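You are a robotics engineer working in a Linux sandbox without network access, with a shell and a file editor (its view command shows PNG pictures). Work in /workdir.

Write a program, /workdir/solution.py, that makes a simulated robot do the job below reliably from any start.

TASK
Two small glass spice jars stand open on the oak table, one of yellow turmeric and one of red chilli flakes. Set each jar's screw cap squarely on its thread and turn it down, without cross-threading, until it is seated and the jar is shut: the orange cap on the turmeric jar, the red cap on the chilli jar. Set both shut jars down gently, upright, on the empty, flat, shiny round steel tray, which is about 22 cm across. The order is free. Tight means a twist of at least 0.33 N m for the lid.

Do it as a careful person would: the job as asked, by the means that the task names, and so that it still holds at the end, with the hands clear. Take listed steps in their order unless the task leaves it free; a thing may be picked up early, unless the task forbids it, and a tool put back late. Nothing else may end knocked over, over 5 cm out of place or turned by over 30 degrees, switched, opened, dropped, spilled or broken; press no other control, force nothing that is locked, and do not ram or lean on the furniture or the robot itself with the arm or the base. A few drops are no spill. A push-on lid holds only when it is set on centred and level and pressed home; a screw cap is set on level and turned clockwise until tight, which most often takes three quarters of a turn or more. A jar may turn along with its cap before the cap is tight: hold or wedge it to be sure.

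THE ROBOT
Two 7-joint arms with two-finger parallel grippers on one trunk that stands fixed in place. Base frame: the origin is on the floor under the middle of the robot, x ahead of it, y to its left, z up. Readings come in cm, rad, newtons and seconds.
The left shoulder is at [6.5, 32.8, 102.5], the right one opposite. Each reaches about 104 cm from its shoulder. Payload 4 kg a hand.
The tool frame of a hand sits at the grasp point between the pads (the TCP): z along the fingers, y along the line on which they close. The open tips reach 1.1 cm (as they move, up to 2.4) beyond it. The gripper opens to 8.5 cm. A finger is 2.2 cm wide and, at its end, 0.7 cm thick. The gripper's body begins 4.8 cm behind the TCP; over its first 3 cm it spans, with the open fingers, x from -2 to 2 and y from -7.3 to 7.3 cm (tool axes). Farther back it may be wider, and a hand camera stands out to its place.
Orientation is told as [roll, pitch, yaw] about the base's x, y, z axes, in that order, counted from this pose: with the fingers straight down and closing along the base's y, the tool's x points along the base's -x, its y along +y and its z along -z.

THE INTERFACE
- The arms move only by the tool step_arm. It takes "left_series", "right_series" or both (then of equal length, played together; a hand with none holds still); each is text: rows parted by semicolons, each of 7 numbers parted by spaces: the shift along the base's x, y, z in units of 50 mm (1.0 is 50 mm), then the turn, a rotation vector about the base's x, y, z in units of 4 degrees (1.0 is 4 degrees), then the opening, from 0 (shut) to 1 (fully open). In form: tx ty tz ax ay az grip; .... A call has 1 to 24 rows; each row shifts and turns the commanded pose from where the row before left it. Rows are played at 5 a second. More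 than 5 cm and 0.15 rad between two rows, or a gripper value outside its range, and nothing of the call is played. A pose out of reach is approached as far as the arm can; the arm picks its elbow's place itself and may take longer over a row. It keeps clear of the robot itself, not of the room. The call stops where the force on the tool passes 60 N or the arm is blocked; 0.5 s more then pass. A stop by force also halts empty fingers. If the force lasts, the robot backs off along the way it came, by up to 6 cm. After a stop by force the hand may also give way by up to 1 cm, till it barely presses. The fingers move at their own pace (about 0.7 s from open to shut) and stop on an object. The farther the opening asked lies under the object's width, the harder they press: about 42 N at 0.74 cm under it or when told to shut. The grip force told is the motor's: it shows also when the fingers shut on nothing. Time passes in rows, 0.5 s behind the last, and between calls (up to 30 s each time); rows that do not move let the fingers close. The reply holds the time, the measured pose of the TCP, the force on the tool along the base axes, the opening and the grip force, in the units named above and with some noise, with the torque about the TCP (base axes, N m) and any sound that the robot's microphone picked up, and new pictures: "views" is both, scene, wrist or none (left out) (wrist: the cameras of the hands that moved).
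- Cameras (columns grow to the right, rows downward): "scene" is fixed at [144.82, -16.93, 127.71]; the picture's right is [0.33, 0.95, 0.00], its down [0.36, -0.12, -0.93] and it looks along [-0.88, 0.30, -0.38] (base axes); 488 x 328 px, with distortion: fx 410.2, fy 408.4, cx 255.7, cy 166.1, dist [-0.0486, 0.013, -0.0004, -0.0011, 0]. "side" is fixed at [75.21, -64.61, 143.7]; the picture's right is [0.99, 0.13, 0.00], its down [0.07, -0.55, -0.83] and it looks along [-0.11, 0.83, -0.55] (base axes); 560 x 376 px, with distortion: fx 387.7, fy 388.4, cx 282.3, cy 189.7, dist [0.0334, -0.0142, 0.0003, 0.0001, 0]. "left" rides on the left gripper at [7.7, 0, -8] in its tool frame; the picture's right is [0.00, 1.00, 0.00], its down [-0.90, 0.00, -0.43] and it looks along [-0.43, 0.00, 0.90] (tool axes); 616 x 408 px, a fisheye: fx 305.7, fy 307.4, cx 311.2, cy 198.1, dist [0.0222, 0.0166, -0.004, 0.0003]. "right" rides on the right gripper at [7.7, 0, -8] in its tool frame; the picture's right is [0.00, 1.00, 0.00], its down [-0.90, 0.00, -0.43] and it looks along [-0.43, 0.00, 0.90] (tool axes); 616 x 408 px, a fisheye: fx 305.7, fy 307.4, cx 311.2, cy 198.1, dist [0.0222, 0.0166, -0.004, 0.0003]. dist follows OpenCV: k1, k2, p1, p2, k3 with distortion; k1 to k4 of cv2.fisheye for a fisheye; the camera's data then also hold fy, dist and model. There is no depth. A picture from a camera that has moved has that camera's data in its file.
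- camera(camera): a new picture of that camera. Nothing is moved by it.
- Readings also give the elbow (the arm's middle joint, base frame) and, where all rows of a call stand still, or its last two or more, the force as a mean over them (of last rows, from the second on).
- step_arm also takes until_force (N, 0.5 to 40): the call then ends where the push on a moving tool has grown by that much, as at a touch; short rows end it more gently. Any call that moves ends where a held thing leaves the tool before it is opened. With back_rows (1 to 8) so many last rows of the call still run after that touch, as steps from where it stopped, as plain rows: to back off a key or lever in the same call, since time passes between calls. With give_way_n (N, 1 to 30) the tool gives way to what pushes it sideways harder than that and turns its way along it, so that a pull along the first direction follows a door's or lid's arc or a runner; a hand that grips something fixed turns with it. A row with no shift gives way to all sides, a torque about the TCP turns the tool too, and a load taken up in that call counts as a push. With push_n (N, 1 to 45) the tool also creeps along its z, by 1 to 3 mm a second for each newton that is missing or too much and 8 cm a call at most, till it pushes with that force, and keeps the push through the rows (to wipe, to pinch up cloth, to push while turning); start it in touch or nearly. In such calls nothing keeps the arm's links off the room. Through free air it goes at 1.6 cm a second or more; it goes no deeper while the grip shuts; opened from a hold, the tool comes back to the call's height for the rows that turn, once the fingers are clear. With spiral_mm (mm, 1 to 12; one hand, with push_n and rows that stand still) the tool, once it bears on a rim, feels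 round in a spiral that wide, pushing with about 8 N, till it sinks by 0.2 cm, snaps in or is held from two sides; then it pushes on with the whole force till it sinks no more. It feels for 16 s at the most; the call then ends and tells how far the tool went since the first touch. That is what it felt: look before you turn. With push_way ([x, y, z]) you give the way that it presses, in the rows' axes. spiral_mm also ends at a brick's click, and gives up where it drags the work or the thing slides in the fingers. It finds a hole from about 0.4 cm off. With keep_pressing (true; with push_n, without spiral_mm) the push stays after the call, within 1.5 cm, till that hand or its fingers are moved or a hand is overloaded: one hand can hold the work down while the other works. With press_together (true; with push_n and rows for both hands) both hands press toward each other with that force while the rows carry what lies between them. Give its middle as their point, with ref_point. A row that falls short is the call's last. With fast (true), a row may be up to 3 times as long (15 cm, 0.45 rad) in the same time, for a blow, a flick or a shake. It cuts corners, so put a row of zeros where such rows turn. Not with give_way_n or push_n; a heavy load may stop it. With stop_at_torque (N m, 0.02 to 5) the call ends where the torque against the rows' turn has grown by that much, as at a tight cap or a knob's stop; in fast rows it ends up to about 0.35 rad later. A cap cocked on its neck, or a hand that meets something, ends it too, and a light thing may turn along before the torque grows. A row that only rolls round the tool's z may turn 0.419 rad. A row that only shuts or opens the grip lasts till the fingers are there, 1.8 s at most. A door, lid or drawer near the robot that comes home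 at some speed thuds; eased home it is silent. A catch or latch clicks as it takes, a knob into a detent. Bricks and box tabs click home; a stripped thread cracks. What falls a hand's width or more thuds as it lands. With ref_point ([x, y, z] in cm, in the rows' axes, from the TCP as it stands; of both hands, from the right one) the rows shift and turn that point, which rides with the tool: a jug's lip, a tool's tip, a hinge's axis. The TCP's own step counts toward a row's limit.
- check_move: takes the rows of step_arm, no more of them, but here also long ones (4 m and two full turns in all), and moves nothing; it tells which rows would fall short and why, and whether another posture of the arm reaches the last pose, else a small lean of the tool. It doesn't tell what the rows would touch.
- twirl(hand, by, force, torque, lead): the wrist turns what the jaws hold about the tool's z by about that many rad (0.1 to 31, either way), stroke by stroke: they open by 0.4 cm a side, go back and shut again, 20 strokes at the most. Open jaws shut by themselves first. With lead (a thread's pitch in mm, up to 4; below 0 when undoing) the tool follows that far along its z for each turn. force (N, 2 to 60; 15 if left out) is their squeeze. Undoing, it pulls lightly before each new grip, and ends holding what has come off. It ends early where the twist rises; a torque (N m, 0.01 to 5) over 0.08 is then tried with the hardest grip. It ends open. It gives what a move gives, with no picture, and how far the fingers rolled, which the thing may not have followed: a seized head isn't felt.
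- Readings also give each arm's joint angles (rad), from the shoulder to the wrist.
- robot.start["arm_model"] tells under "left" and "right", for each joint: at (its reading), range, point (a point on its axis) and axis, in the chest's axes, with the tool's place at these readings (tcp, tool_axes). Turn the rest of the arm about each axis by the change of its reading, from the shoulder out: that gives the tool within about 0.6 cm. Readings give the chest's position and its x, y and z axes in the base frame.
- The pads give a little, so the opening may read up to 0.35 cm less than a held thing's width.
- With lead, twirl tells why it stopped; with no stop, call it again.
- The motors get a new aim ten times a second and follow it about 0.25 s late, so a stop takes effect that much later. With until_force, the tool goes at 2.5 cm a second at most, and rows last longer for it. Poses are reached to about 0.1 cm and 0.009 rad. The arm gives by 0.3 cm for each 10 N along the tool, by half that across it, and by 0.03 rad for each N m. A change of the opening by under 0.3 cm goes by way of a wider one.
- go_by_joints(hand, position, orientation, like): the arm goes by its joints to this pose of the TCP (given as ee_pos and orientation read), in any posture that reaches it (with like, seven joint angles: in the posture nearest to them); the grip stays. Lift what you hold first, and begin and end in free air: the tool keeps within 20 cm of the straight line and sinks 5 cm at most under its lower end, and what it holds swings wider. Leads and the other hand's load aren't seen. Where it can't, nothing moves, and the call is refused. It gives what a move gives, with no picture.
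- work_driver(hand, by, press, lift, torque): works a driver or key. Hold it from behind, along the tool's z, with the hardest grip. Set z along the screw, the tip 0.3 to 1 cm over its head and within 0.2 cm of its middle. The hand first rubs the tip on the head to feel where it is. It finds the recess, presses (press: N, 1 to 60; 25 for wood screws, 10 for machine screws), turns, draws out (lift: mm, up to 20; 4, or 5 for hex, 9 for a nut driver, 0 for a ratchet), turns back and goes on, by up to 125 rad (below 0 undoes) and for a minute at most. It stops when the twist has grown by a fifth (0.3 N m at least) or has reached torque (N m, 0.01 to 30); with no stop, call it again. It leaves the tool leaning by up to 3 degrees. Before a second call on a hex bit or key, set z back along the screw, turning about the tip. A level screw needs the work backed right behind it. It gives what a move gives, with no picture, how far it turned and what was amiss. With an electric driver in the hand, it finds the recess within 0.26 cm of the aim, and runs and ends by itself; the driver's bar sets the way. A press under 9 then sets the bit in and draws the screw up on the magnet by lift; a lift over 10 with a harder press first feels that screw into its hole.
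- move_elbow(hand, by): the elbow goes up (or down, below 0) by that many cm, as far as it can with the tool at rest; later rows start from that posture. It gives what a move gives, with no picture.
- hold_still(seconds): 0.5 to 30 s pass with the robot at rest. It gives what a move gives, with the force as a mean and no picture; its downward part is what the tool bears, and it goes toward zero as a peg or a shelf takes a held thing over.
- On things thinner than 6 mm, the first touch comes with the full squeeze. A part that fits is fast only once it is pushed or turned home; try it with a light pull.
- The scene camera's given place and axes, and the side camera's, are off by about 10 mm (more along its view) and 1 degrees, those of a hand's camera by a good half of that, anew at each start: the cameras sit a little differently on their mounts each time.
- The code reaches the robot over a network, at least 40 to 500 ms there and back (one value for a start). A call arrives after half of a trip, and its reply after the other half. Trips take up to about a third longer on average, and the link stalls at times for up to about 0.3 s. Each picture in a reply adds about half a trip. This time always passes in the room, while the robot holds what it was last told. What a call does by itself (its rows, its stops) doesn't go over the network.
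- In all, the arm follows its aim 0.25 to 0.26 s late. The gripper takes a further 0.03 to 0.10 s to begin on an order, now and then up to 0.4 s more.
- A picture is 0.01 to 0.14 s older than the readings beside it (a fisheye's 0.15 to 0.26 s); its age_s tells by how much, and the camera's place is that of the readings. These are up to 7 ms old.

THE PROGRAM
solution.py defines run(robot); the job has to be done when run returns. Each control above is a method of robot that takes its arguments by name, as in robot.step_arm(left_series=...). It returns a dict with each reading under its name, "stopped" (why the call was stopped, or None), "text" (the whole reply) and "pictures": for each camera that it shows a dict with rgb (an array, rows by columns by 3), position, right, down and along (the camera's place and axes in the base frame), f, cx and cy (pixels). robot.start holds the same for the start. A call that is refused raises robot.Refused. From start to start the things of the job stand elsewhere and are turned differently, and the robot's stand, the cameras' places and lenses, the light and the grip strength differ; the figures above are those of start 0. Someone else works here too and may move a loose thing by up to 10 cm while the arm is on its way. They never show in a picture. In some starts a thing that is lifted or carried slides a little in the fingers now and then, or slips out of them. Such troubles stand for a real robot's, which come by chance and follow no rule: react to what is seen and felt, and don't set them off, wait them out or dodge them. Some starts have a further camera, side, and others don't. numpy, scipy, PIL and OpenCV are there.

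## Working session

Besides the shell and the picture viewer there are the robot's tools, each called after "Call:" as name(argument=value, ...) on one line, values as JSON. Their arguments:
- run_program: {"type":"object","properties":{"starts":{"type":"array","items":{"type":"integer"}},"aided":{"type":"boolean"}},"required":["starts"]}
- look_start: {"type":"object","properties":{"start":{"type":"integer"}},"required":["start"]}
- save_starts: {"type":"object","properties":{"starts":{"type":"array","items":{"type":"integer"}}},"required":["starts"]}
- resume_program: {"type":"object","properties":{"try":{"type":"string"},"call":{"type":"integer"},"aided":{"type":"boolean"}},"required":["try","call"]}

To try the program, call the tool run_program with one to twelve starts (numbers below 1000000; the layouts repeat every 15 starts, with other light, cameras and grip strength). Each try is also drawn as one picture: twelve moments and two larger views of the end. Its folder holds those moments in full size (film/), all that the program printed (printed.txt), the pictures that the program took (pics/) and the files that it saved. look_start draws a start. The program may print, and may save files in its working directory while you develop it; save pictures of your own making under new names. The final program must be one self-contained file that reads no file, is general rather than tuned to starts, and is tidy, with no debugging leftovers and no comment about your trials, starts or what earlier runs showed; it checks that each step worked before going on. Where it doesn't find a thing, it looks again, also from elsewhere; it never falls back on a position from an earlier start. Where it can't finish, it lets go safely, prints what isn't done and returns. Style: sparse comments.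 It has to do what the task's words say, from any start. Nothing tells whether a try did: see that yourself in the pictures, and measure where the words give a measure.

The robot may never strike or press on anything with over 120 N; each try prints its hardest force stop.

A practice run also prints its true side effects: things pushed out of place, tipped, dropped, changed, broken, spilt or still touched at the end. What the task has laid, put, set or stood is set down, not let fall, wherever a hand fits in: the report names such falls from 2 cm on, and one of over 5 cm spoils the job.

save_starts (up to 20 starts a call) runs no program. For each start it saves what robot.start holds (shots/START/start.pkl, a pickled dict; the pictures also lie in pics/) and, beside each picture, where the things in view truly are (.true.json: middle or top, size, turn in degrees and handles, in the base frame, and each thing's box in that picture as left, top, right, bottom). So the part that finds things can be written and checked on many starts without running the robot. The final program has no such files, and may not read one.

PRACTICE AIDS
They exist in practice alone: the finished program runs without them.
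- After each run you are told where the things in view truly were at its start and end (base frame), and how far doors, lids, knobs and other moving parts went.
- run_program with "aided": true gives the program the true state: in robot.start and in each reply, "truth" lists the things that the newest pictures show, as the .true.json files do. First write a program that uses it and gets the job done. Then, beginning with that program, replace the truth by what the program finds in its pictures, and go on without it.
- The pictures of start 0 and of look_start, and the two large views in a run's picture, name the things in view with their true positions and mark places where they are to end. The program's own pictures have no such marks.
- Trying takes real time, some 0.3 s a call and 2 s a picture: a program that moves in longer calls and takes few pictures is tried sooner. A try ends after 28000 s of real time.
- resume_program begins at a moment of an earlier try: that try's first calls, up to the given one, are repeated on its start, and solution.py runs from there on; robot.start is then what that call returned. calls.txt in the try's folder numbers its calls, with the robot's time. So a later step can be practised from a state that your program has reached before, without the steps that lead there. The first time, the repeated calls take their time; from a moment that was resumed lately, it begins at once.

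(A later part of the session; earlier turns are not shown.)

```bash
cd /workdir && wc -l src/*.py && cat src/00_head.py src/05_dev.py src/10_view.py
```

```text
   56 src/00_head.py
   12 src/05_dev.py
  201 src/10_view.py
  177 src/20_find.py
  151 src/30_arm.py
  251 src/40_plan.py
  364 src/50_job.py
 1212 total
"""Screw the caps on two spice jars and stand the jars on the steel tray.

One hand holds a jar from the side while the other brings its cap from above.
Lengths are in cm and angles in degrees, unless a name says otherwise.
"""
import functools
import itertools

import cv2
import numpy as np
from scipy.optimize import least_squares, minimize
from scipy.spatial import cKDTree
from scipy.spatial.transform import Rotation

JAR_R, JAR_H = 2.15, 10.0
CAP_R, CAP_H = 1.95, 1.8
TRAY_R, TRAY_H = 10.9, 1.2
CAP_SET, CAP_SEATED = 8.9, 8.6  # height of a cap's lower edge on the jar, before and after turning

SIDE_TILT, JAR_GRIP, JAR_AHEAD = 70.0, 5.0, 0.5  # a jar's grip: lean, height, and lead of its axis
CAP_GRIP, CAP_OPENING = 2.5, 6.0
JAR_LIFT, CAP_LIFT = 2.8, 1.8
FULL_OPENING = 8.5
TIGHT_NM, AIM_NM = 0.37, 0.48

UP = np.array([0.0, 0.0, 1.0])
norm = np.linalg.norm


class Setback(Exception):
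    """Things are not as planned: let go, look again and plan anew."""


class Slip(Setback):
    """A carried jar has touched down early; nothing else has changed."""


def turn(rotvec):
    return Rotation.from_rotvec(rotvec).as_matrix()


def ramp(x, low, high):
    return np.clip((x - low) / (high - low), 0, 1)


def toward(heading):
    h = np.radians(heading)
    return np.stack([np.cos(h), np.sin(h), np.zeros_like(h)], -1)


def bearing(vector):
    return np.degrees(np.arctan2(vector[..., 1], vector[..., 0]))


def apart(a, b):
    return norm((a - b)[..., :2], axis=-1)
import pickle, time  # DEV
np.set_printoptions(precision=2, suppress=True, linewidth=250)  # DEV
LOG, SHOTS, TAG, QUIET = [], [], [""], [False]  # DEV
def log(*a): LOG.append(" ".join(str(x) for x in a))  # DEV
def tag(*a): TAG[0] = " ".join(a); log("==", *a, "cpu %.0f" % time.process_time())  # DEV
def keep(arm, reply):  # DEV
    truth = [(t["name"], t["centre"], t["yaw"], t["tilt"]) for t in reply.get("truth", []) if "jar" in t["name"] or "lid" in t["name"]]  # DEV
    SHOTS.append(dict(tag=TAG[0], hand=arm.hand, pic=reply["pictures"][arm.hand], place=arm.place, axes=arm.axes, width=arm.width, mount=arm.mount, gain=arm.gain, truth=truth))  # DEV
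    log("   shot", len(SHOTS) - 1, arm.hand, truth)  # DEV
def dump():  # DEV
    open("log.txt", "w").write("\n".join(LOG) + "\n")  # DEV
    pickle.dump(SHOTS, open("shots.pkl", "wb"))  # DEV
# ---------------------------------------------------------------- pictures

def fisheye(points, lens):
    """Pixels of points that are given in the camera's own axes."""
    fx, fy, cx, cy, k = lens
    x, y, z = np.moveaxis(points, -1, 0)
    r = np.hypot(x, y)
    t = np.arctan2(r, z)
    t2 = t * t
    s = t * (1 + t2 * (k[0] + t2 * (k[1] + t2 * (k[2] + t2 * k[3])))) / np.maximum(r, 1e-9)
    s = np.where(t < 1.35, s, 1e3)
    return np.stack([cx + fx * x * s, cy + fy * y * s], -1)


def sample(image, uv):
    flat = uv.reshape(-1, 2).astype(np.float32)
    rows = -(-len(flat) // 1024)
    padded = np.zeros((rows * 1024, 2), np.float32)
    padded[:len(flat)] = flat
    out = cv2.remap(image, padded.reshape(rows, 1024, 2), None, cv2.INTER_LINEAR)
    return out.reshape(rows * 1024, -1)[:len(flat)].reshape(uv.shape[:-1] + image.shape[2:])


def plane(centre, half, step, z):
    xs = centre[0] + np.arange(-half[0], half[0] + step / 2, step)
    ys = centre[1] + np.arange(-half[1], half[1] + step / 2, step)
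    x, y = np.meshgrid(xs, ys, indexing="ij")
    return np.stack([x, y, np.full_like(x, z)], -1)


def drum(radius, height):
    ring = radius * toward(np.arange(0.0, 360, 22.5))
    return np.vstack([ring, ring + height * UP])


def tints(rgb):
    """How much each pixel looks like each material, in a picture balanced on the table's wood."""
    r, g, b = np.moveaxis(cv2.GaussianBlur(rgb, (0, 0), 0.6), -1, 0)
    total = r + g + b + 20
    redness = (r - 2 * g + b) / total
    richness = (0.5 * r - b) / (0.5 * total + 190)
    warmth = (r - b) / (r + 8)
    red = ramp(redness, 0.08, 0.24)
    rich = ramp(richness, 0.06, 0.15) * ramp(redness, 0.3, 0.18)
    return {"red": red,
            "orange": rich * ramp(redness, -0.1, -0.04),
            "yellow": rich * ramp(redness, 0.05, -0.01),
            "steel": ramp(warmth, 0.42, 0.28),
            "paper": ramp(warmth, 0.48, 0.38) * ramp(total, 170, 260),
            "wood": ramp(warmth, 0.33, 0.41) * (1 - red) * (1 - rich)}


class View:
    """A hand camera's picture; `mount` is the shift and turn by which the camera sits askew."""

    def __init__(self, hand, picture, tcp, axes, width, mount, gain):
        self.hand, self.rgb, self.gain = hand, np.ascontiguousarray(picture["rgb"]), gain
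        self.tcp, self.tool = tcp, axes
        self.lens = (picture["f"], picture["fy"], picture["cx"], picture["cy"], picture["dist"])
        self.told_place = np.array(picture["position"], float)
        told = np.column_stack([picture[k] for k in ("right", "down", "along")])
        self.told_axes = Rotation.from_matrix(told).as_matrix()
        self.remount(mount)
        self.clear = self.beside_fingers(width)

    def remount(self, mount):
        self.place = self.told_place + self.told_axes @ mount[:3]
        self.axes = self.told_axes @ turn(mount[3:])

    def tints(self):
        return tints((self.rgb * self.gain).astype(np.float32))

    def project(self, points):
        return fisheye((points - self.place) @ self.axes, self.lens)

    def rays(self, uv):
        """Directions, in the camera's own axes, in which these pixels look."""
        fx, fy, cx, cy, k = self.lens
        a = (np.asarray(uv, float) - [cx, cy]) / [fx, fy]
        r = np.maximum(norm(a, axis=-1), 1e-9)
        t = r.copy()
        for _ in range(12):
            t2 = t * t
            t = r / (1 + t2 * (k[0] + t2 * (k[1] + t2 * (k[2] + t2 * k[3]))))
        return np.concatenate([a * (np.sin(t) / r)[..., None], np.cos(t)[..., None]], -1)

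    def on_plane(self, rays, z):
        d = rays @ self.axes.T
        return self.place + d * ((z - self.place[2]) / np.minimum(d[..., 2], -1e-3))[..., None]

    def outline(self, points):
        return cv2.convexHull(np.clip(self.project(points), -3000, 3000).astype(np.int32))

    def beside_fingers(self, width):
        mask = np.zeros(self.rgb.shape[:2], np.uint8)
        w, tip = width / 2, tip_reach(width)
        parts = [(1.25, (w - 0.05, w + 1.35), (tip - 4.0, tip + 0.1)),
                 (2.1, (w - 0.3, w + 3.4), (tip - 6.2, tip - 3.7)),
                 (2.1, (0.0, 7.5), (-7.0, -4.6))]
        for (x, ys, zs), side in itertools.product(parts, (-1, 1)):
            corners = np.array(list(itertools.product((-x, 0, x), side * np.array(ys), zs)))
            cv2.fillConvexPoly(mask, self.outline(self.tcp + corners @ self.tool.T), 1)
        clear = 1.0 - mask.astype(np.float32)
        clear[:2] = clear[-2:] = clear[:, :2] = clear[:, -2:] = 0
        return clear

    def past(self, things):
        """The clear part of the picture, less what these things cover."""
        clear = self.clear.copy()
        for thing in things:
            points = thing.foot + drum(thing.radius + 0.4, thing.height)
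            if np.abs(self.project(points)).max() < 1500:
                cv2.fillConvexPoly(clear, self.outline(points), 0)
        return clear

    def grain(self, points, things=()):
        """The picture laid on a grid of points, with only its fine texture left; and where it is valid."""
        uv = self.project(points)
        grey = np.log(sample(self.rgb.astype(np.float32).mean(2), uv) + 8)
        valid = (sample(self.past(things), uv) > 0.99) & (norm(points - self.place, axis=-1) < 75)
        fine = cv2.GaussianBlur(grey, (0, 0), 1.0) - cv2.GaussianBlur(grey, (0, 0), 5)
        return fine / np.sqrt(cv2.GaussianBlur(fine * fine, (0, 0), 8) + 1e-5), valid


# ---------------------------------------------------------------- camera mounts and table height

def match_grain(views, z, step, patch, search):
    """Pairs of rays, from two views each, that meet the same spot of the table's grain."""
    centre = np.mean([v.place for v in views], 0) + [16, 0, 0]
    grid = plane(centre, (32, 62), step, z)
    flat = [v.grain(grid) for v in views]
    r, s = round(patch / step), round(search / step)
    inside = [cv2.erode(ok.astype(np.uint8), np.ones((2 * r + 9,) * 2), borderValue=0) for _, ok in flat]
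    found = []
    for a, b in itertools.combinations(range(len(views)), 2):
        spots, pitch = [], round(3.0 / step)
        for i, j in np.argwhere((inside[a] & inside[b])[::pitch, ::pitch]) * pitch:
            if min(i, j) < r + s or i + r + s >= grid.shape[0] or j + r + s >= grid.shape[1]:
                continue
            fit = cv2.matchTemplate(flat[b][0][i - r - s:i + r + s + 1, j - r - s:j + r + s + 1],
                                    flat[a][0][i - r:i + r + 1, j - r:j + r + 1], cv2.TM_CCOEFF_NORMED)
            _, best, _, (v, u) = cv2.minMaxLoc(fit)
            if best < 0.6 or not (0 < u < 2 * s and 0 < v < 2 * s):
                continue
            near = fit[u - 1:u + 2, v - 1:v + 2].astype(float)
            slope = np.array([near[2, 1] - near[0, 1], near[1, 2] - near[1, 0]]) / 2
            skew = (near[0, 2] + near[2, 0] - near[0, 0] - near[2, 2]) / 4
            bend = np.array([[2 * best - near[2, 1] - near[0, 1], skew],
                             [skew, 2 * best - near[1, 2] - near[1, 0]]])
            if np.linalg.eigvalsh(bend)[0] < 0.004:
                continue
            shift = (np.array([u - s, v - s]) + np.linalg.solve(bend, slope)) * step
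            weight = np.linalg.cholesky(bend / np.trace(bend))
            spots.append((grid[i, j], grid[i, j] + [*shift, 0], weight))
        if len(spots) > 5:
            pa, pb, weights = map(np.array, zip(*spots))
            va, vb = views[a], views[b]
            found.append((va, (pa - va.place) @ va.axes, vb, (pb - vb.place) @ vb.axes, weights))
    return found


def calibrate(views):
    """Both mounts and the table's height that make all views agree on the grain, or None."""
    def misfit(x, pairs, spread):
        for v in views:
            v.remount(x[:6] if v.hand == "left" else x[6:12])
        gaps = [np.einsum("ni,nij->nj", (va.on_plane(ra, x[12]) - vb.on_plane(rb, x[12]))[:, :2], w).ravel()
                for va, ra, vb, rb, w in pairs]
        return np.concatenate(gaps + [spread * x[:12] / np.tile([1.5] * 3 + [0.03] * 3, 2)])

    def agreement(z):
        grid = plane(np.mean([v.place for v in views], 0) + [16, 0, 0], (25, 50), 0.6, z)
        flat = [v.grain(grid) for v in views]
        return np.mean(np.concatenate([(a * b)[va & vb] for (a, va), (b, vb) in itertools.combinations(flat, 2)]))

    top = min(v.tcp[2] for v in views)
    x = np.append(np.zeros(12), max(np.arange(top - 42, top - 11, 1.5), key=agreement))
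    for step, patch, search, spreads in ((0.2, 3.6, 3.6, (0.5, 0.15)), (0.125, 2.2, 0.8, (0.06,)),
                                         (0.125, 2.2, 0.4, (0.025,))):
        pairs = match_grain(views, x[12], step, patch, search)
        if sum(len(p[1]) for p in pairs) < 150:
            return None
        for spread in spreads:
            x = least_squares(misfit, x, args=(pairs, spread), loss="cauchy", f_scale=spread,
                              x_scale="jac", max_nfev=40).x
        gaps = np.abs(misfit(x, pairs, 0)[:-12])
    if np.median(gaps) > 0.06:
        return None
    return {"left": x[:6], "right": x[6:12]}, x[12]




def balance(views, z):
    """Gains that give the table's wood a set colour in these views of one camera."""
    grid = plane(np.mean([v.place for v in views], 0) + [16, 0, 0], (20, 45), 0.6, z)
    pixels = np.concatenate([sample(v.rgb, v.project(grid))[sample(v.clear, v.project(grid)) > 0.99]
                             for v in views]).astype(float)
    warmth = (pixels[:, 0] - pixels[:, 2]) / (pixels[:, 0] + 8)
    return np.array([160, 120, 80]) / np.median(pixels[warmth > 0.7 * np.percentile(warmth, 75)], 0)
```

```bash
cd /workdir && cat src/20_find.py src/30_arm.py
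```

```text
# ---------------------------------------------------------------- finding things

class Thing:
    """An upright cylinder. Its `parts` are the coloured stretches by which it is seen: tint, radius, low, high."""

    def __init__(self, name, radius, height, part, least_fit):
        self.name, self.radius, self.height = name, radius, height
        self.parts, self.least_fit = [part], least_fit
        self.foot = None


class Jar(Thing):
    def __init__(self, name, tint, cap_tint):
        super().__init__(name + " jar", JAR_R, JAR_H, (tint, 1.95, 5.9, 7.3), 0.2)
        self.cap = Thing(cap_tint + " cap", CAP_R, CAP_H, (cap_tint, 1.9, 0.1, 1.7), 0.42)
        self.mouth = [(tint, 1.25, JAR_H - 0.1, JAR_H)]
        self.capped = self.tight = False

    def set_capped(self, capped):
        tint, radius, low, high = self.cap.parts[0]
        self.capped, self.height = capped, CAP_SET + CAP_H if capped else JAR_H
        self.parts[1:] = [(tint, radius, CAP_SEATED + low, CAP_SEATED + high)] if capped else []


def ring_mean(image, valid, inner, outer, step):
    """Mean of the valid cells in a ring round each cell, and the share of the ring that is valid."""
    n = int(outer / step) + 1
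    r = step * np.hypot(*np.mgrid[-n:n + 1, -n:n + 1])
    ring = ((r >= inner) & (r <= outer)).astype(np.float32)
    total, share = (cv2.filter2D(a, -1, ring / ring.sum(), borderType=cv2.BORDER_CONSTANT)
                    for a in (image * valid, valid))
    return total / np.maximum(share, 1e-3), share


def likely_feet(views, masks, part, centre, half):
    """A few feet at which a patch of this part's tint and size lines up in all views."""
    tint, radius, low, high = part
    step = 0.35
    grid = plane(centre, half, step, centre[2] + (low + high) / 2)
    total, weight = np.zeros(grid.shape[:2]), np.full(grid.shape[:2], 0.4)
    for view, mask in zip(views, masks):
        uv = view.project(grid)
        image, valid = sample(view.tints[tint], uv), sample(mask, uv)
        core, seen = ring_mean(image, valid, 0, 0.85 * radius, step)
        around, _ = ring_mean(image, valid, radius + 0.7, radius + 2.0, step)
        seen = ramp(seen, 0.2, 0.7) * (norm(grid - view.place, axis=-1) < 85)
        total += seen * (core - around)
        weight += seen
    score, feet = total / weight, []
    least = max(0.12, 0.4 * score.max())
    while len(feet) < 6 and score.max() > least:
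        best = grid[np.unravel_index(score.argmax(), score.shape)]
        feet.append(np.append(best[:2], centre[2]))
        score[apart(grid, best) < 1.5 * radius] = 0
    return feet


def silhouette(eye, radius, low, high, grow):
    """Points on the outline of an upright cylinder as seen from `eye`, moved outward by each of `grow`."""
    graze = np.degrees(np.arccos(min(radius / max(norm(eye[:2]), 1e-6), 1)))
    angles = np.linspace(-180, 180, 48, endpoint=False)
    heights = np.where(np.abs(angles) < graze, low, high)
    along = toward(angles + bearing(eye) + 90)
    if graze > 30 and high - low > 1:
        angles = np.append(angles, np.repeat([-graze, graze], 5))
        heights = np.append(heights, np.tile(np.linspace(low, high, 7)[1:-1], 2))
        along = np.vstack([along, np.tile(UP, (10, 1))])
    points = radius * toward(angles + bearing(eye)) + np.outer(heights, UP)
    outward = np.cross(along, points - eye)
    outward *= np.sign(np.sum(outward * (points - UP * (low + high) / 2), 1))[:, None]
    return points + np.multiply.outer(grow, outward / np.maximum(norm(outward, axis=1), 1e-9)[:, None])


def contrast(views, masks, parts, foot, gap, axes=np.eye(3)):
    """How well the parts' tints end at their outlines, from 0 to 1."""
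    total, weight = 0.0, 0.1
    for (view, mask), (tint, *shape) in itertools.product(zip(views, masks), parts):
        eye = (view.place - foot) @ axes
        grow = np.array([-1.0, -0.6, -0.25, 0.25, 0.6, 1.0]) * max(gap, norm(eye) / 200)
        uv = view.project(foot + silhouette(eye, *shape, grow) @ axes.T)
        image, valid = sample(view.tints[tint], uv), sample(mask, uv).min(0)
        total += np.mean(valid * (image[:3].mean(0) - image[3:].mean(0)))
        weight += valid.mean()
    return total / weight


def climb(score, count, gaps):
    """The `count` numbers near zero at which score(numbers, gap) is highest, found from coarse to fine."""
    x = np.zeros(count)
    for gap in gaps:
        simplex = x + gap * (np.vstack([np.zeros(count), np.eye(count)]) - 1 / (count + 1))
        x = minimize(lambda y: -score(y, gap), x, method="Nelder-Mead",
                     options={"initial_simplex": simplex, "xatol": 0.005, "fatol": 1e-3}).x
    return x


def has_body(views, masks, tint, foot):
    """The share of a jar's lower half that shows its spice or its label."""
    total, weight = 0.0, 0.05
    for view, mask in zip(views, masks):
        angle, z = np.meshgrid(bearing(view.place - foot) + np.linspace(-40, 40, 5), np.linspace(1.2, 5.0, 5))
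        uv = view.project(foot + JAR_R * toward(angle) + z[..., None] * UP)
        valid = sample(mask, uv)
        total += np.mean(valid * np.maximum(sample(view.tints[tint], uv), sample(view.tints["paper"], uv)))
        weight += valid.mean()
    return total / weight


def trace(views, masks, parts, foot, gaps=(1.0, 0.45, 0.2)):
    """The foot near the given one at which the parts' outlines fit best, and how well they fit."""
    shift = climb(lambda s, gap: contrast(views, masks, parts, foot + [*s, 0], gap), 2, gaps)
    foot = foot + [*shift, 0]
    return foot, contrast(views, masks, parts, foot, 0.6)


def search(views, thing, centre, half, others):
    """The thing's foot within `half` of `centre`, or None."""
    masks = [view.past(others) for view in views]
    best, best_fit = None, thing.least_fit
    for guess in likely_feet(views, masks, thing.parts[0], centre, half):
        foot, fit = trace(views, masks, thing.parts, guess)
        if isinstance(thing, Jar):
            fit *= has_body(views, masks, thing.parts[0][0], foot)
        log("   search", thing.name, foot, round(fit, 2))  # DEV
        if fit > best_fit:
            best, best_fit = foot, fit
    return best


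def is_gone(view, jar):
    """Whether bare wood shows where the jar should stand."""
    across = np.cross(toward(bearing(jar.foot - view.place)), UP)
    points = jar.foot + np.array([z * UP + y * across for z in (3.0, 5.0, 6.3, 7.0) for y in (-1, 0, 1)])
    uv = view.project(points)
    return bool(norm(jar.foot - view.place) < 50 and sample(view.clear, uv).min() > 0.99
                and sample(view.tints["wood"], uv).mean() > 0.85)


class Table:
    """The table top: its height, and how far each spot is from its edge and from unknown clutter."""

    STEP = 0.25

    def __init__(self, views, centre, half, things):
        self.z = centre[2]
        grid = plane(centre, half, self.STEP, self.z)
        self.corner = grid[0, 0]
        flat = [view.grain(grid, things) for view in views]
        seen = sum(ok for _, ok in flat)
        wood = sum(ok * sample(view.tints["wood"], view.project(grid)) for view, (_, ok) in zip(views, flat))
        wood = cv2.morphologyEx((wood > 0.5 * seen).astype(np.uint8), cv2.MORPH_OPEN, np.ones((13, 13)))
        _, labels, stats, _ = cv2.connectedComponentsWithStats(wood)
        top = np.zeros_like(wood)
        largest = labels == 1 + stats[1:, cv2.CC_STAT_AREA].argmax()
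        cv2.fillConvexPoly(top, cv2.convexHull(cv2.findNonZero(largest.astype(np.uint8))), 1)
        self.edge = self.depth(top)

        # Whatever stands above the top makes the views disagree about its grain.
        agree, pairs = 0.0, 0
        for (a, ok_a), (b, ok_b) in itertools.combinations(flat, 2):
            both = (ok_a & ok_b).astype(np.float32)
            ab, aa, bb, share = (cv2.GaussianBlur(x * both, (0, 0), 4) for x in (a * b, a * a, b * b, 1))
            agree = agree + (share > 0.95) * ab / np.sqrt(aa * bb + 1e-6)
            pairs = pairs + (share > 0.95)
        clutter = ((agree < 0.35 * pairs) & (self.edge > 6)).astype(np.uint8)
        clutter = cv2.morphologyEx(clutter, cv2.MORPH_OPEN, np.ones((11, 11)))
        self.room = np.minimum(self.depth(1 - clutter), 50) - self.depth(clutter)

    def depth(self, mask):
        return self.STEP * cv2.distanceTransform(mask, cv2.DIST_L2, 5)

    def read(self, chart, points):
        cells = np.rint((points - self.corner)[..., :2] / self.STEP).astype(int)
        cells = np.clip(cells, 0, np.array(chart.shape) - 1)
        return chart[cells[..., 0], cells[..., 1]]


# ---------------------------------------------------------------- the arms
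# A pose is (x, y, z, heading, tilt): the fingers lean by `tilt` from straight down toward `heading`.

def pose(place, heading, tilt):
    return np.array([*place, heading, tilt], float)


def frame(poses):
    ahead, tilt = toward(poses[..., 3]), np.radians(poses[..., 4:])
    x = np.cos(tilt) * ahead + np.sin(tilt) * UP
    z = np.sin(tilt) * ahead - np.cos(tilt) * UP
    return np.stack([x, np.cross(z, x), z], -1)


def moved(poses, shift):
    out = np.array(poses, float)
    out[..., :3] += shift
    return out


def backed(poses, by):
    return moved(poses, -by * frame(poses)[..., 2])


def between(start, goal, step, swing):
    count = max(1, int(np.ceil(max(norm((goal - start)[:3]) / step, norm((goal - start)[3:]) / swing))))
    return np.linspace(start, goal, count + 1)[1:]


def tip_reach(width):
    return float(np.interp(width, [0, 3.9, 6.0, FULL_OPENING], [2.4, 2.25, 1.95, 1.1]))


@functools.lru_cache(None)
def hand_points(width):
    """Points on the outside of the hand, its camera and the wrist, in the tool's axes."""
    w, tip = width / 2, tip_reach(width)
    boxes = [((-1.1, 1.1), (w, w + 1.35), (tip - 3.8, tip)),
             ((-1.9, 1.9), (w, w + 3.2), (tip - 6.2, tip - 3.7)),
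             ((-2.0, 2.0), (0, 5.7 + 0.4 * w), (-8.0, -4.8)),
             ((-3.5, 3.5), (0, 3.5), (-14.0, -10.0)),
             ((-5.5, -3.0), (0, 1.7), (-12.0, -8.3)),
             ((6.5, 9.8), (0, 1.6), (-11.3, -8.1)),
             ((3.5, 8.1), (0, 4.6), (-16.5, -13.8)),
             ((-4.3, 4.3), (0, 4.3), (-35.0, -16.5))]
    points = []
    for box in boxes:
        pitch = 2.4 if box[2][0] < -20 else 1.5
        grid = np.array(list(itertools.product(*(np.linspace(a, b, int(np.ceil((b - a) / pitch)) + 1)
                                                 for a, b in box))))
        low, high = np.array(box).T
        points.append(grid[((grid == high) | ((grid == low) & (low != 0))).any(1)])
    half = np.vstack(points)
    return np.vstack([half, half[half[:, 1] > 0] * [1, -1, 1]])


class Arm:
    LEVEL = np.diag([-1.0, 1.0, -1.0])  # the tool's axes at zero roll, pitch and yaw
    HAND, NEAREST, FARTHEST = 31.0, 26.5, 72.0  # from the TCP to the wrist; from the shoulder to the wrist

    def __init__(self, robot, hand):
        self.robot, self.hand, self.side = robot, hand, 1 if hand == "left" else -1
        start = robot.start
        chest = np.array(start["chest axes"])
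        self.shoulder = start["chest position"] + np.array(start["arm_model"][hand]["point"][1]) @ chest
        self.mount, self.gain = np.zeros(6), np.ones(3)
        self.opening, self.load, self.posture = FULL_OPENING, None, None
        self.note(start)

    def note(self, reply):
        self.place, self.force, self.torque, orientation = (
            np.array(reply[f"{self.hand}_{key}"], float) for key in ("ee_pos", "force", "wrist_torque", "orientation"))
        self.reply, self.width = reply, reply[self.hand + "_width"]
        self.axes = Rotation.from_euler("xyz", orientation).as_matrix() @ self.LEVEL
        self.pose = pose(self.place, bearing(np.cross(UP, self.axes[:, 1])),
                         np.degrees(np.arctan2(self.axes[2, 0], -self.axes[2, 2])))
        log("  ", self.hand, "t", reply["time"], self.pose, "q", reply[self.hand + "_joint angles"], "F", self.force, "T", self.torque, "w", self.width, reply[self.hand + "_finger_force"], reply["stopped"] or "")  # DEV
        return reply["stopped"]

    def stretch(self, poses):
        return norm(poses[..., :3] - self.HAND * frame(poses)[..., 2] - self.shoulder, axis=-1)

    def skew(self, poses):
        """By how much the hand is turned out of the arm's plane."""
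        return poses[..., 3] - bearing(poses[..., :3] - self.HAND * frame(poses)[..., 2] - self.shoulder)

    def reaches(self, poses, spare=0.0):
        stretch = self.stretch(poses)
        return ((stretch > self.NEAREST + spare) & (stretch < self.FARTHEST - spare)
                & (np.abs(self.skew(poses)) < np.where(poses[..., 4] > 50, 70, 150) - 5 * spare))

    def play(self, poses, **options):
        """Go through these poses, one a row; gives the reason why the arm stopped short, or None."""
        places = np.vstack([self.place, poses[:, :3]])
        axes = np.concatenate([[self.axes], frame(poses)])
        turns = Rotation.from_matrix(axes[1:] @ axes[:-1].transpose(0, 2, 1)).as_rotvec(degrees=True)
        return self.send(np.diff(places, axis=0), turns, **options)

    def send(self, shifts, turns, **options):
        rows = [" ".join(f"{v:.5f}" for v in (*shift / 5, *swing / 4, self.opening / FULL_OPENING))
                for shift, swing in zip(shifts, turns)]
        for first in range(0, len(rows), 24):
            series = {self.hand + "_series": ";".join(rows[first:first + 24])}
            stopped = self.note(self.robot.step_arm(**series, **options))
            if stopped:
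                return stopped
        return None

    def go(self, *path, speed=16.0):
        poses, last = [], self.pose
        for goal in path:
            poses += [*between(last, goal, speed / 5, min(7.0, speed / 2)), goal]
            last = goal
        stopped = self.play(np.array(poses))
        if not stopped and 0.6 < norm(self.place - last[:3]) < 5:
            stopped = self.play(np.array([*between(self.pose, last, 1.5, 5), last]))
        if stopped or norm(self.place - last[:3]) > 0.6:
            raise Setback(f"the {self.hand} hand did not get to its place ({stopped})")

    def nudge(self, shift=np.zeros(3), swing=0.0, rows=1, **options):
        """A small move from the pose last asked for; `swing` turns about the vertical."""
        return self.send(np.tile(shift / rows, (rows, 1)), np.tile(swing / rows * UP, (rows, 1)), **options)

    def grip(self, opening):
        self.opening = opening
        self.nudge(rows=3)

    def touch_down(self, depth, force=3.0):
        """Sink by up to `depth`; tells whether the hand met something."""
        return bool(self.nudge(-depth * UP, rows=min(24, int(depth / 0.25) + 1), until_force=force))

    def home(self, posture):
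        if posture == "down":
            return pose(self.shoulder + [49, 0, 15.5], 0, 42)
        return pose(self.shoulder + [58, 0, 9], 0, SIDE_TILT)

    def take_posture(self, posture):
        """Bend the wrist down, to work from above, or up, to work from the side."""
        goal = self.home(posture)
        like = [0, 0.1, 0, 1.6, 0, 0.7, 0] if posture == "down" else [0, 0.1, 0, 2.4, 0, -0.6, 0]
        orientation = Rotation.from_matrix(frame(goal) @ self.LEVEL).as_euler("xyz")
        self.note(self.robot.go_by_joints(hand=self.hand, position=goal[:3].tolist(),
                                          orientation=orientation.tolist(), like=like))
        self.posture = posture

    def look(self):
        reply = self.robot.camera(camera=self.hand)
        keep(self, reply)  # DEV
        return View(self.hand, reply["pictures"][self.hand], self.place, self.axes, self.width, self.mount, self.gain)
```

```bash
cd /workdir && cat src/40_plan.py
```

```text
# ---------------------------------------------------------------- planning

def jar_grip(foot, heading):
    heading = np.asarray(heading, float)
    place = foot + JAR_GRIP * UP - JAR_AHEAD * toward(heading)
    return np.concatenate([place, np.stack([heading, np.full_like(heading, SIDE_TILT)], -1)], -1)


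def cap_grip(foot, heading, tilt):
    lean = np.radians(tilt)
    height = CAP_GRIP - 2.25 * (1 - np.cos(lean)) + 1.1 * np.sin(lean)
    return backed(pose(foot + CAP_H / 2 * UP, heading, tilt), (height - CAP_H / 2) / np.cos(lean))


def gripped_foot(grips, z):
    """Where on the table stands the jar or cap that these grips hold."""
    tilt = grips[..., 4:]
    ahead = np.where(tilt > 50, JAR_AHEAD, (CAP_GRIP - CAP_H / 2) * np.tan(np.radians(np.minimum(tilt, 50))))
    return (grips[..., :3] + ahead * toward(grips[..., 3])) * [1, 1, 0] + z * UP


def over_jar(grips):
    return moved(grips, 11 * UP - 2 * toward(grips[..., 3]))


def over_cap(grips):
    return moved(grips, 6 * UP)


def cap_on_jar(foot, heading):
    return pose(foot + (CAP_SET + CAP_GRIP) * UP, heading, 0)


def mouth_sight(foot, heading):
    """The pose from which the camera looks straight down into a jar that the other hand holds."""
    return pose(foot + 22.5 * UP - 3.9 * toward(heading), heading, 23)


def placed(poses, points):
    return poses[..., None, :3] + points @ np.swapaxes(frame(poses), -1, -2)


def dense(start, path):
    return np.vstack([between(a, b, 2.0, 5.0) for a, b in zip([start, *path], path)])


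def length(start, path):
    steps = np.diff([start, *path], axis=0)
    return np.sum(norm(steps[:, :3], axis=1) + 0.1 * np.abs(steps[:, 3]))


class Scene:
    """What is known of the table, and the ways and grips that it leaves open."""

    def __init__(self, robot):
        self.arms = [Arm(robot, hand) for hand in ("left", "right")]
        self.jars = [Jar("turmeric", "yellow", "orange"), Jar("chilli", "red", "red")]
        self.tray = Thing("tray", TRAY_R, TRAY_H, ("steel", TRAY_R, 0.3, 1.1), 0.35)
        self.table = self.capper = self.holder = None

    def things(self, but=None):
        loose = self.jars + [jar.cap for jar in self.jars if not jar.capped] + [self.tray]
        return [thing for thing in loose if thing.foot is not None and thing is not but]

    def other(self, arm):
        return self.arms[arm is self.arms[0]]

    def room(self, poses, points, things, hand=None):
        """For each pose, the gap from these points of a hand to the things and to the other hand's points."""
        points = placed(poses, points)
        gap = np.full(points.shape[:-1], 5.0)
        for thing in things:
            above = points[..., 2] - thing.foot[2] - thing.height
            gap = np.minimum(gap, np.maximum(apart(points, thing.foot) - thing.radius, 2.5 * above))
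        if hand is not None:
            gap = np.minimum(gap, cKDTree(hand).query(points, distance_upper_bound=5)[0])
        return gap.min(-1)

    def clutter_room(self, poses, points):
        points = placed(poses, points)
        return np.where(points[..., 2] < self.table.z + 11, self.table.read(self.table.room, points), 5).min(-1)

    def free_spots(self, thing, gap):
        """Spots on the bare table at which the thing would stand with this gap all round."""
        cells = np.argwhere(((self.table.edge > 4.5) & (self.table.room > 5))[::8, ::8])
        spots = self.table.corner + np.column_stack([8 * Table.STEP * cells, np.zeros(len(cells))])
        for other in self.things(but=thing):
            spots = spots[apart(spots, other.foot) > other.radius + thing.radius + gap]
        return spots

    def can_stand(self, thing, feet):
        """Which of these feet are on flat ground: the bare table or the floor of the tray."""
        table = self.table
        flat = (table.read(table.edge, feet) > thing.radius + 1) & (table.read(table.room, feet) > thing.radius)
        for other in self.things(but=thing):
            distance = apart(feet, other.foot)
            flat &= (distance > other.radius + thing.radius + 0.6) | (distance < other.radius - thing.radius - 1.5)
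        return flat

    def jar_grips(self, arm, jar, feet):
        """The side grips that the arm can take and leave on the jar at these feet, and their costs."""
        offsets = np.arange(-60, 61, 10)
        grips = jar_grip(feet[:, None], bearing(feet - arm.shoulder)[:, None] + offsets).reshape(-1, 5)
        grips = grips[arm.reaches(grips, 1) & arm.reaches(over_jar(grips), 1)]
        sweep = np.stack([grips, (grips + over_jar(grips)) / 2])
        points = hand_points(FULL_OPENING)
        points = points[placed(jar_grip(np.zeros(3), 0), points)[:, 2] < 13]
        room = self.room(sweep, points, self.things(but=jar)).min(0, initial=5)
        cost = (0.12 * np.abs(arm.skew(grips)) + 5 * np.maximum(3 - room, 0) ** 2
                + 4 * np.maximum(2 - self.clutter_room(grips, points), 0) + 3 * np.maximum(arm.stretch(grips) - 66, 0))
        return grips[room > 0.7], cost[room > 0.7]

    def best_cap_grip(self, foot, tilts, things, hand=None):
        """The roomiest grip on a cap at this foot, and its cost; or None."""
        arm = self.capper
        radial = bearing(foot - arm.shoulder)
        grips = np.array([cap_grip(foot, radial + offset, tilt) for tilt in tilts for offset in range(-120, 121, 15)])
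        grips = grips[arm.reaches(grips, 0.3) & arm.reaches(over_cap(grips), 0.3)]
        if not len(grips):
            return None
        sweep = np.stack([moved(grips, rise * UP) for rise in (0, 3, 6, 9, 12)])
        room = self.room(sweep, hand_points(CAP_OPENING), things, hand).min(0)
        cost = (0.03 * np.abs(arm.skew(grips)) + 0.1 * grips[:, 4] + 2 * np.maximum(4 - room, 0) ** 2
                + 2 * np.maximum(2 - self.clutter_room(grips, hand_points(CAP_OPENING)), 0))
        best = np.where(room > 0.6, cost, np.inf).argmin()
        return (grips[best], cost[best]) if room[best] > 0.6 else None

    def hand_of(self, arm):
        return placed(arm.pose, hand_points(round(arm.width)))

    def route(self, arm, start, goal, load=None, high=True):
        """A clear path of poses, or None. A load is kept low if it can be; an empty hand goes over the jars."""
        points, things, hand = hand_points(round(arm.width)), self.things(but=load), self.hand_of(self.other(arm))
        if isinstance(load, Jar):
            held = drum(JAR_R, load.height) + [JAR_AHEAD, 0, -JAR_GRIP]
            points = np.vstack([hand_points(4), held @ frame(pose(np.zeros(3), 0, SIDE_TILT))])
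        elif load:
            points = np.vstack([hand_points(4), drum(CAP_R, CAP_H) + (CAP_GRIP - CAP_H) * UP])

        def margins(poses):
            edge = self.table.read(self.table.edge, poses[:, :3]) if load else np.inf
            return np.array([min(2.0, self.room(poses, points, things, hand).min()),
                             min(1.0, self.clutter_room(poses, points).min()), min(3.5, np.min(edge))])

        def raised(at, height):
            at = moved(at, max(self.table.z + height - at[2], 0) * UP)
            while arm.stretch(at) > arm.FARTHEST - 0.5:
                at = moved(at, 0.5 * toward(bearing(arm.shoulder - at[:3])))
            return at

        def risk(path):
            return length(start, path) + 6 * np.sum(~self.can_stand(load, dense(start, path)[:, :3]))

        paths = []
        if load and abs(start[2] - goal[2]) < 3:
            vias = [(start + goal) / 2 + [x, y, 0, swing, 0] for x, y, swing in
                    itertools.product(range(-18, 19, 6), range(-18, 19, 6), (-20, 0, 20))]
            paths = sorted([[goal]] + [[via, goal] for via in vias], key=risk)[:90]
        if high:
            heights = (13.5, 15, 16.5, 18, 21, 24, 28)[0 if load else 2:]
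            paths += [[raised(start, height), raised(goal, height), goal] for height in heights]
        needed = margins(np.array([start, goal])) - 0.3
        for path in paths:
            poses = dense(start, path)
            if arm.reaches(poses, -0.5).all() and (margins(poses) >= needed).all():
                return path
        return None

    def plan_carry(self, arm, jar, end):
        """The cheapest way for this arm to take the jar to a grip: its cost and the grip to begin with; or None."""
        grips, costs = self.jar_grips(arm, jar, jar.foot[None])
        costs = costs + 0.05 * np.abs(grips[:, 3] - end[3])
        for high, extra in ((False, 0), (True, 80)):
            for i in costs.argsort()[:3]:
                start, goal = moved(grips[i], JAR_LIFT * UP), moved(end, JAR_LIFT * UP)
                path = self.route(arm, start, goal, jar, high)
                if path:
                    return costs[i] + 0.3 * length(start, path) + extra, grips[i]
        return None

    def work_grips(self, jar):
        """A few grips of the holder at which the other hand could cap the jar, with their costs."""
        spots = np.vstack([jar.foot, self.free_spots(jar, 3.0)])
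        spots = spots[self.capper.stretch(np.array([cap_on_jar(s + 3 * UP, 0) for s in spots])) < Arm.FARTHEST - 1]
        spots = spots[self.holder.stretch(jar_grip(spots, bearing(spots - self.holder.shoulder))) < 66]
        grips, costs = self.jar_grips(self.holder, jar, spots)
        feet = gripped_foot(grips, self.table.z)
        costs = costs + 0.2 * apart(feet, jar.foot) + 2 * np.maximum(7 - self.table.read(self.table.edge, feet), 0)
        costs += 0.2 * apart(feet, self.tray.foot) + (0 if jar.capped else 0.2 * apart(feet, jar.cap.foot))
        found = []
        for i in costs.argsort():
            if len(found) == 4 or (found and costs[i] > found[0][0] + 15):
                break
            if (any(apart(feet[i], foot) < 4 for _, _, foot in found)
                    or not self.capper.reaches(mouth_sight(feet[i], grips[i, 3]), 0.5)):
                continue
            pick = (None, 0)
            if not jar.capped:
                there = Thing("", JAR_R, JAR_H, None, 0)
                there.foot = feet[i]
                things = [there] + [thing for thing in self.things(but=jar) if thing is not jar.cap]
                pick = apart(feet[i], jar.cap.foot) > 9 and self.best_cap_grip(
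                    jar.cap.foot, [0], things, placed(grips[i], hand_points(4)))
            if pick:
                found.append((costs[i] + pick[1], grips[i], feet[i]))
        return found

    def plan_work(self, jar):
        """Where to cap the jar and which arm brings it there: cost, arm, its first and last grip, holder's grip."""
        plans = []
        for cost, hold, foot in self.work_grips(jar):
            carry = self.plan_carry(self.holder, jar, hold)
            if carry:
                plans.append((cost + carry[0], self.holder, carry[1], hold, hold))
            ends, costs = self.jar_grips(self.capper, jar, foot[None])
            if len(ends) and not (carry and carry[0] < 35):
                end = ends[costs.argmin()]
                carry = self.plan_carry(self.capper, jar, end)
                if carry:
                    plans.append((cost + costs.min() + carry[0] + 20, self.capper, carry[1], end, hold))
        return min(plans, key=lambda plan: plan[0], default=None)

    def tray_grips(self, arm, jar):
        """Grips that stand the jar on the tray, best first; the first jar leaves the near side to the second."""
        feet = self.tray.foot + np.vstack([radius * toward(np.arange(0.0, 360, 30)) for radius in (3.0, 5.4)])
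        served = [other for other in self.jars if other is not jar and self.is_served(other)]
        for other in served:
            feet = feet[apart(feet, other.foot) > 7.5]
        grips, costs = self.jar_grips(arm, jar, feet)
        offsets = gripped_foot(grips, self.table.z) - self.tray.foot
        if served:
            costs = costs + 0.5 * norm(offsets, axis=1)
        else:
            costs = costs - 2 * offsets @ toward(bearing(self.tray.foot - arm.shoulder) + 70 * arm.side)
        return grips[costs.argsort()], np.sort(costs)

    def plan_serving(self, jar):
        """Like plan_work, for a shut jar that can go straight to the tray."""
        plans = []
        for arm in self.arms:
            for end, cost in itertools.islice(zip(*self.tray_grips(arm, jar)), 3):
                carry = self.plan_carry(arm, jar, end)
                if carry:
                    plans.append((cost + carry[0] + 10 * (arm is self.capper), arm, carry[1], None, None))
        return min(plans, key=lambda plan: plan[0], default=None)

    def is_served(self, jar):
        return bool(jar.tight and jar.foot is not None and self.tray.foot is not None
                    and apart(jar.foot, self.tray.foot) < TRAY_R - JAR_R - 1.5)
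```

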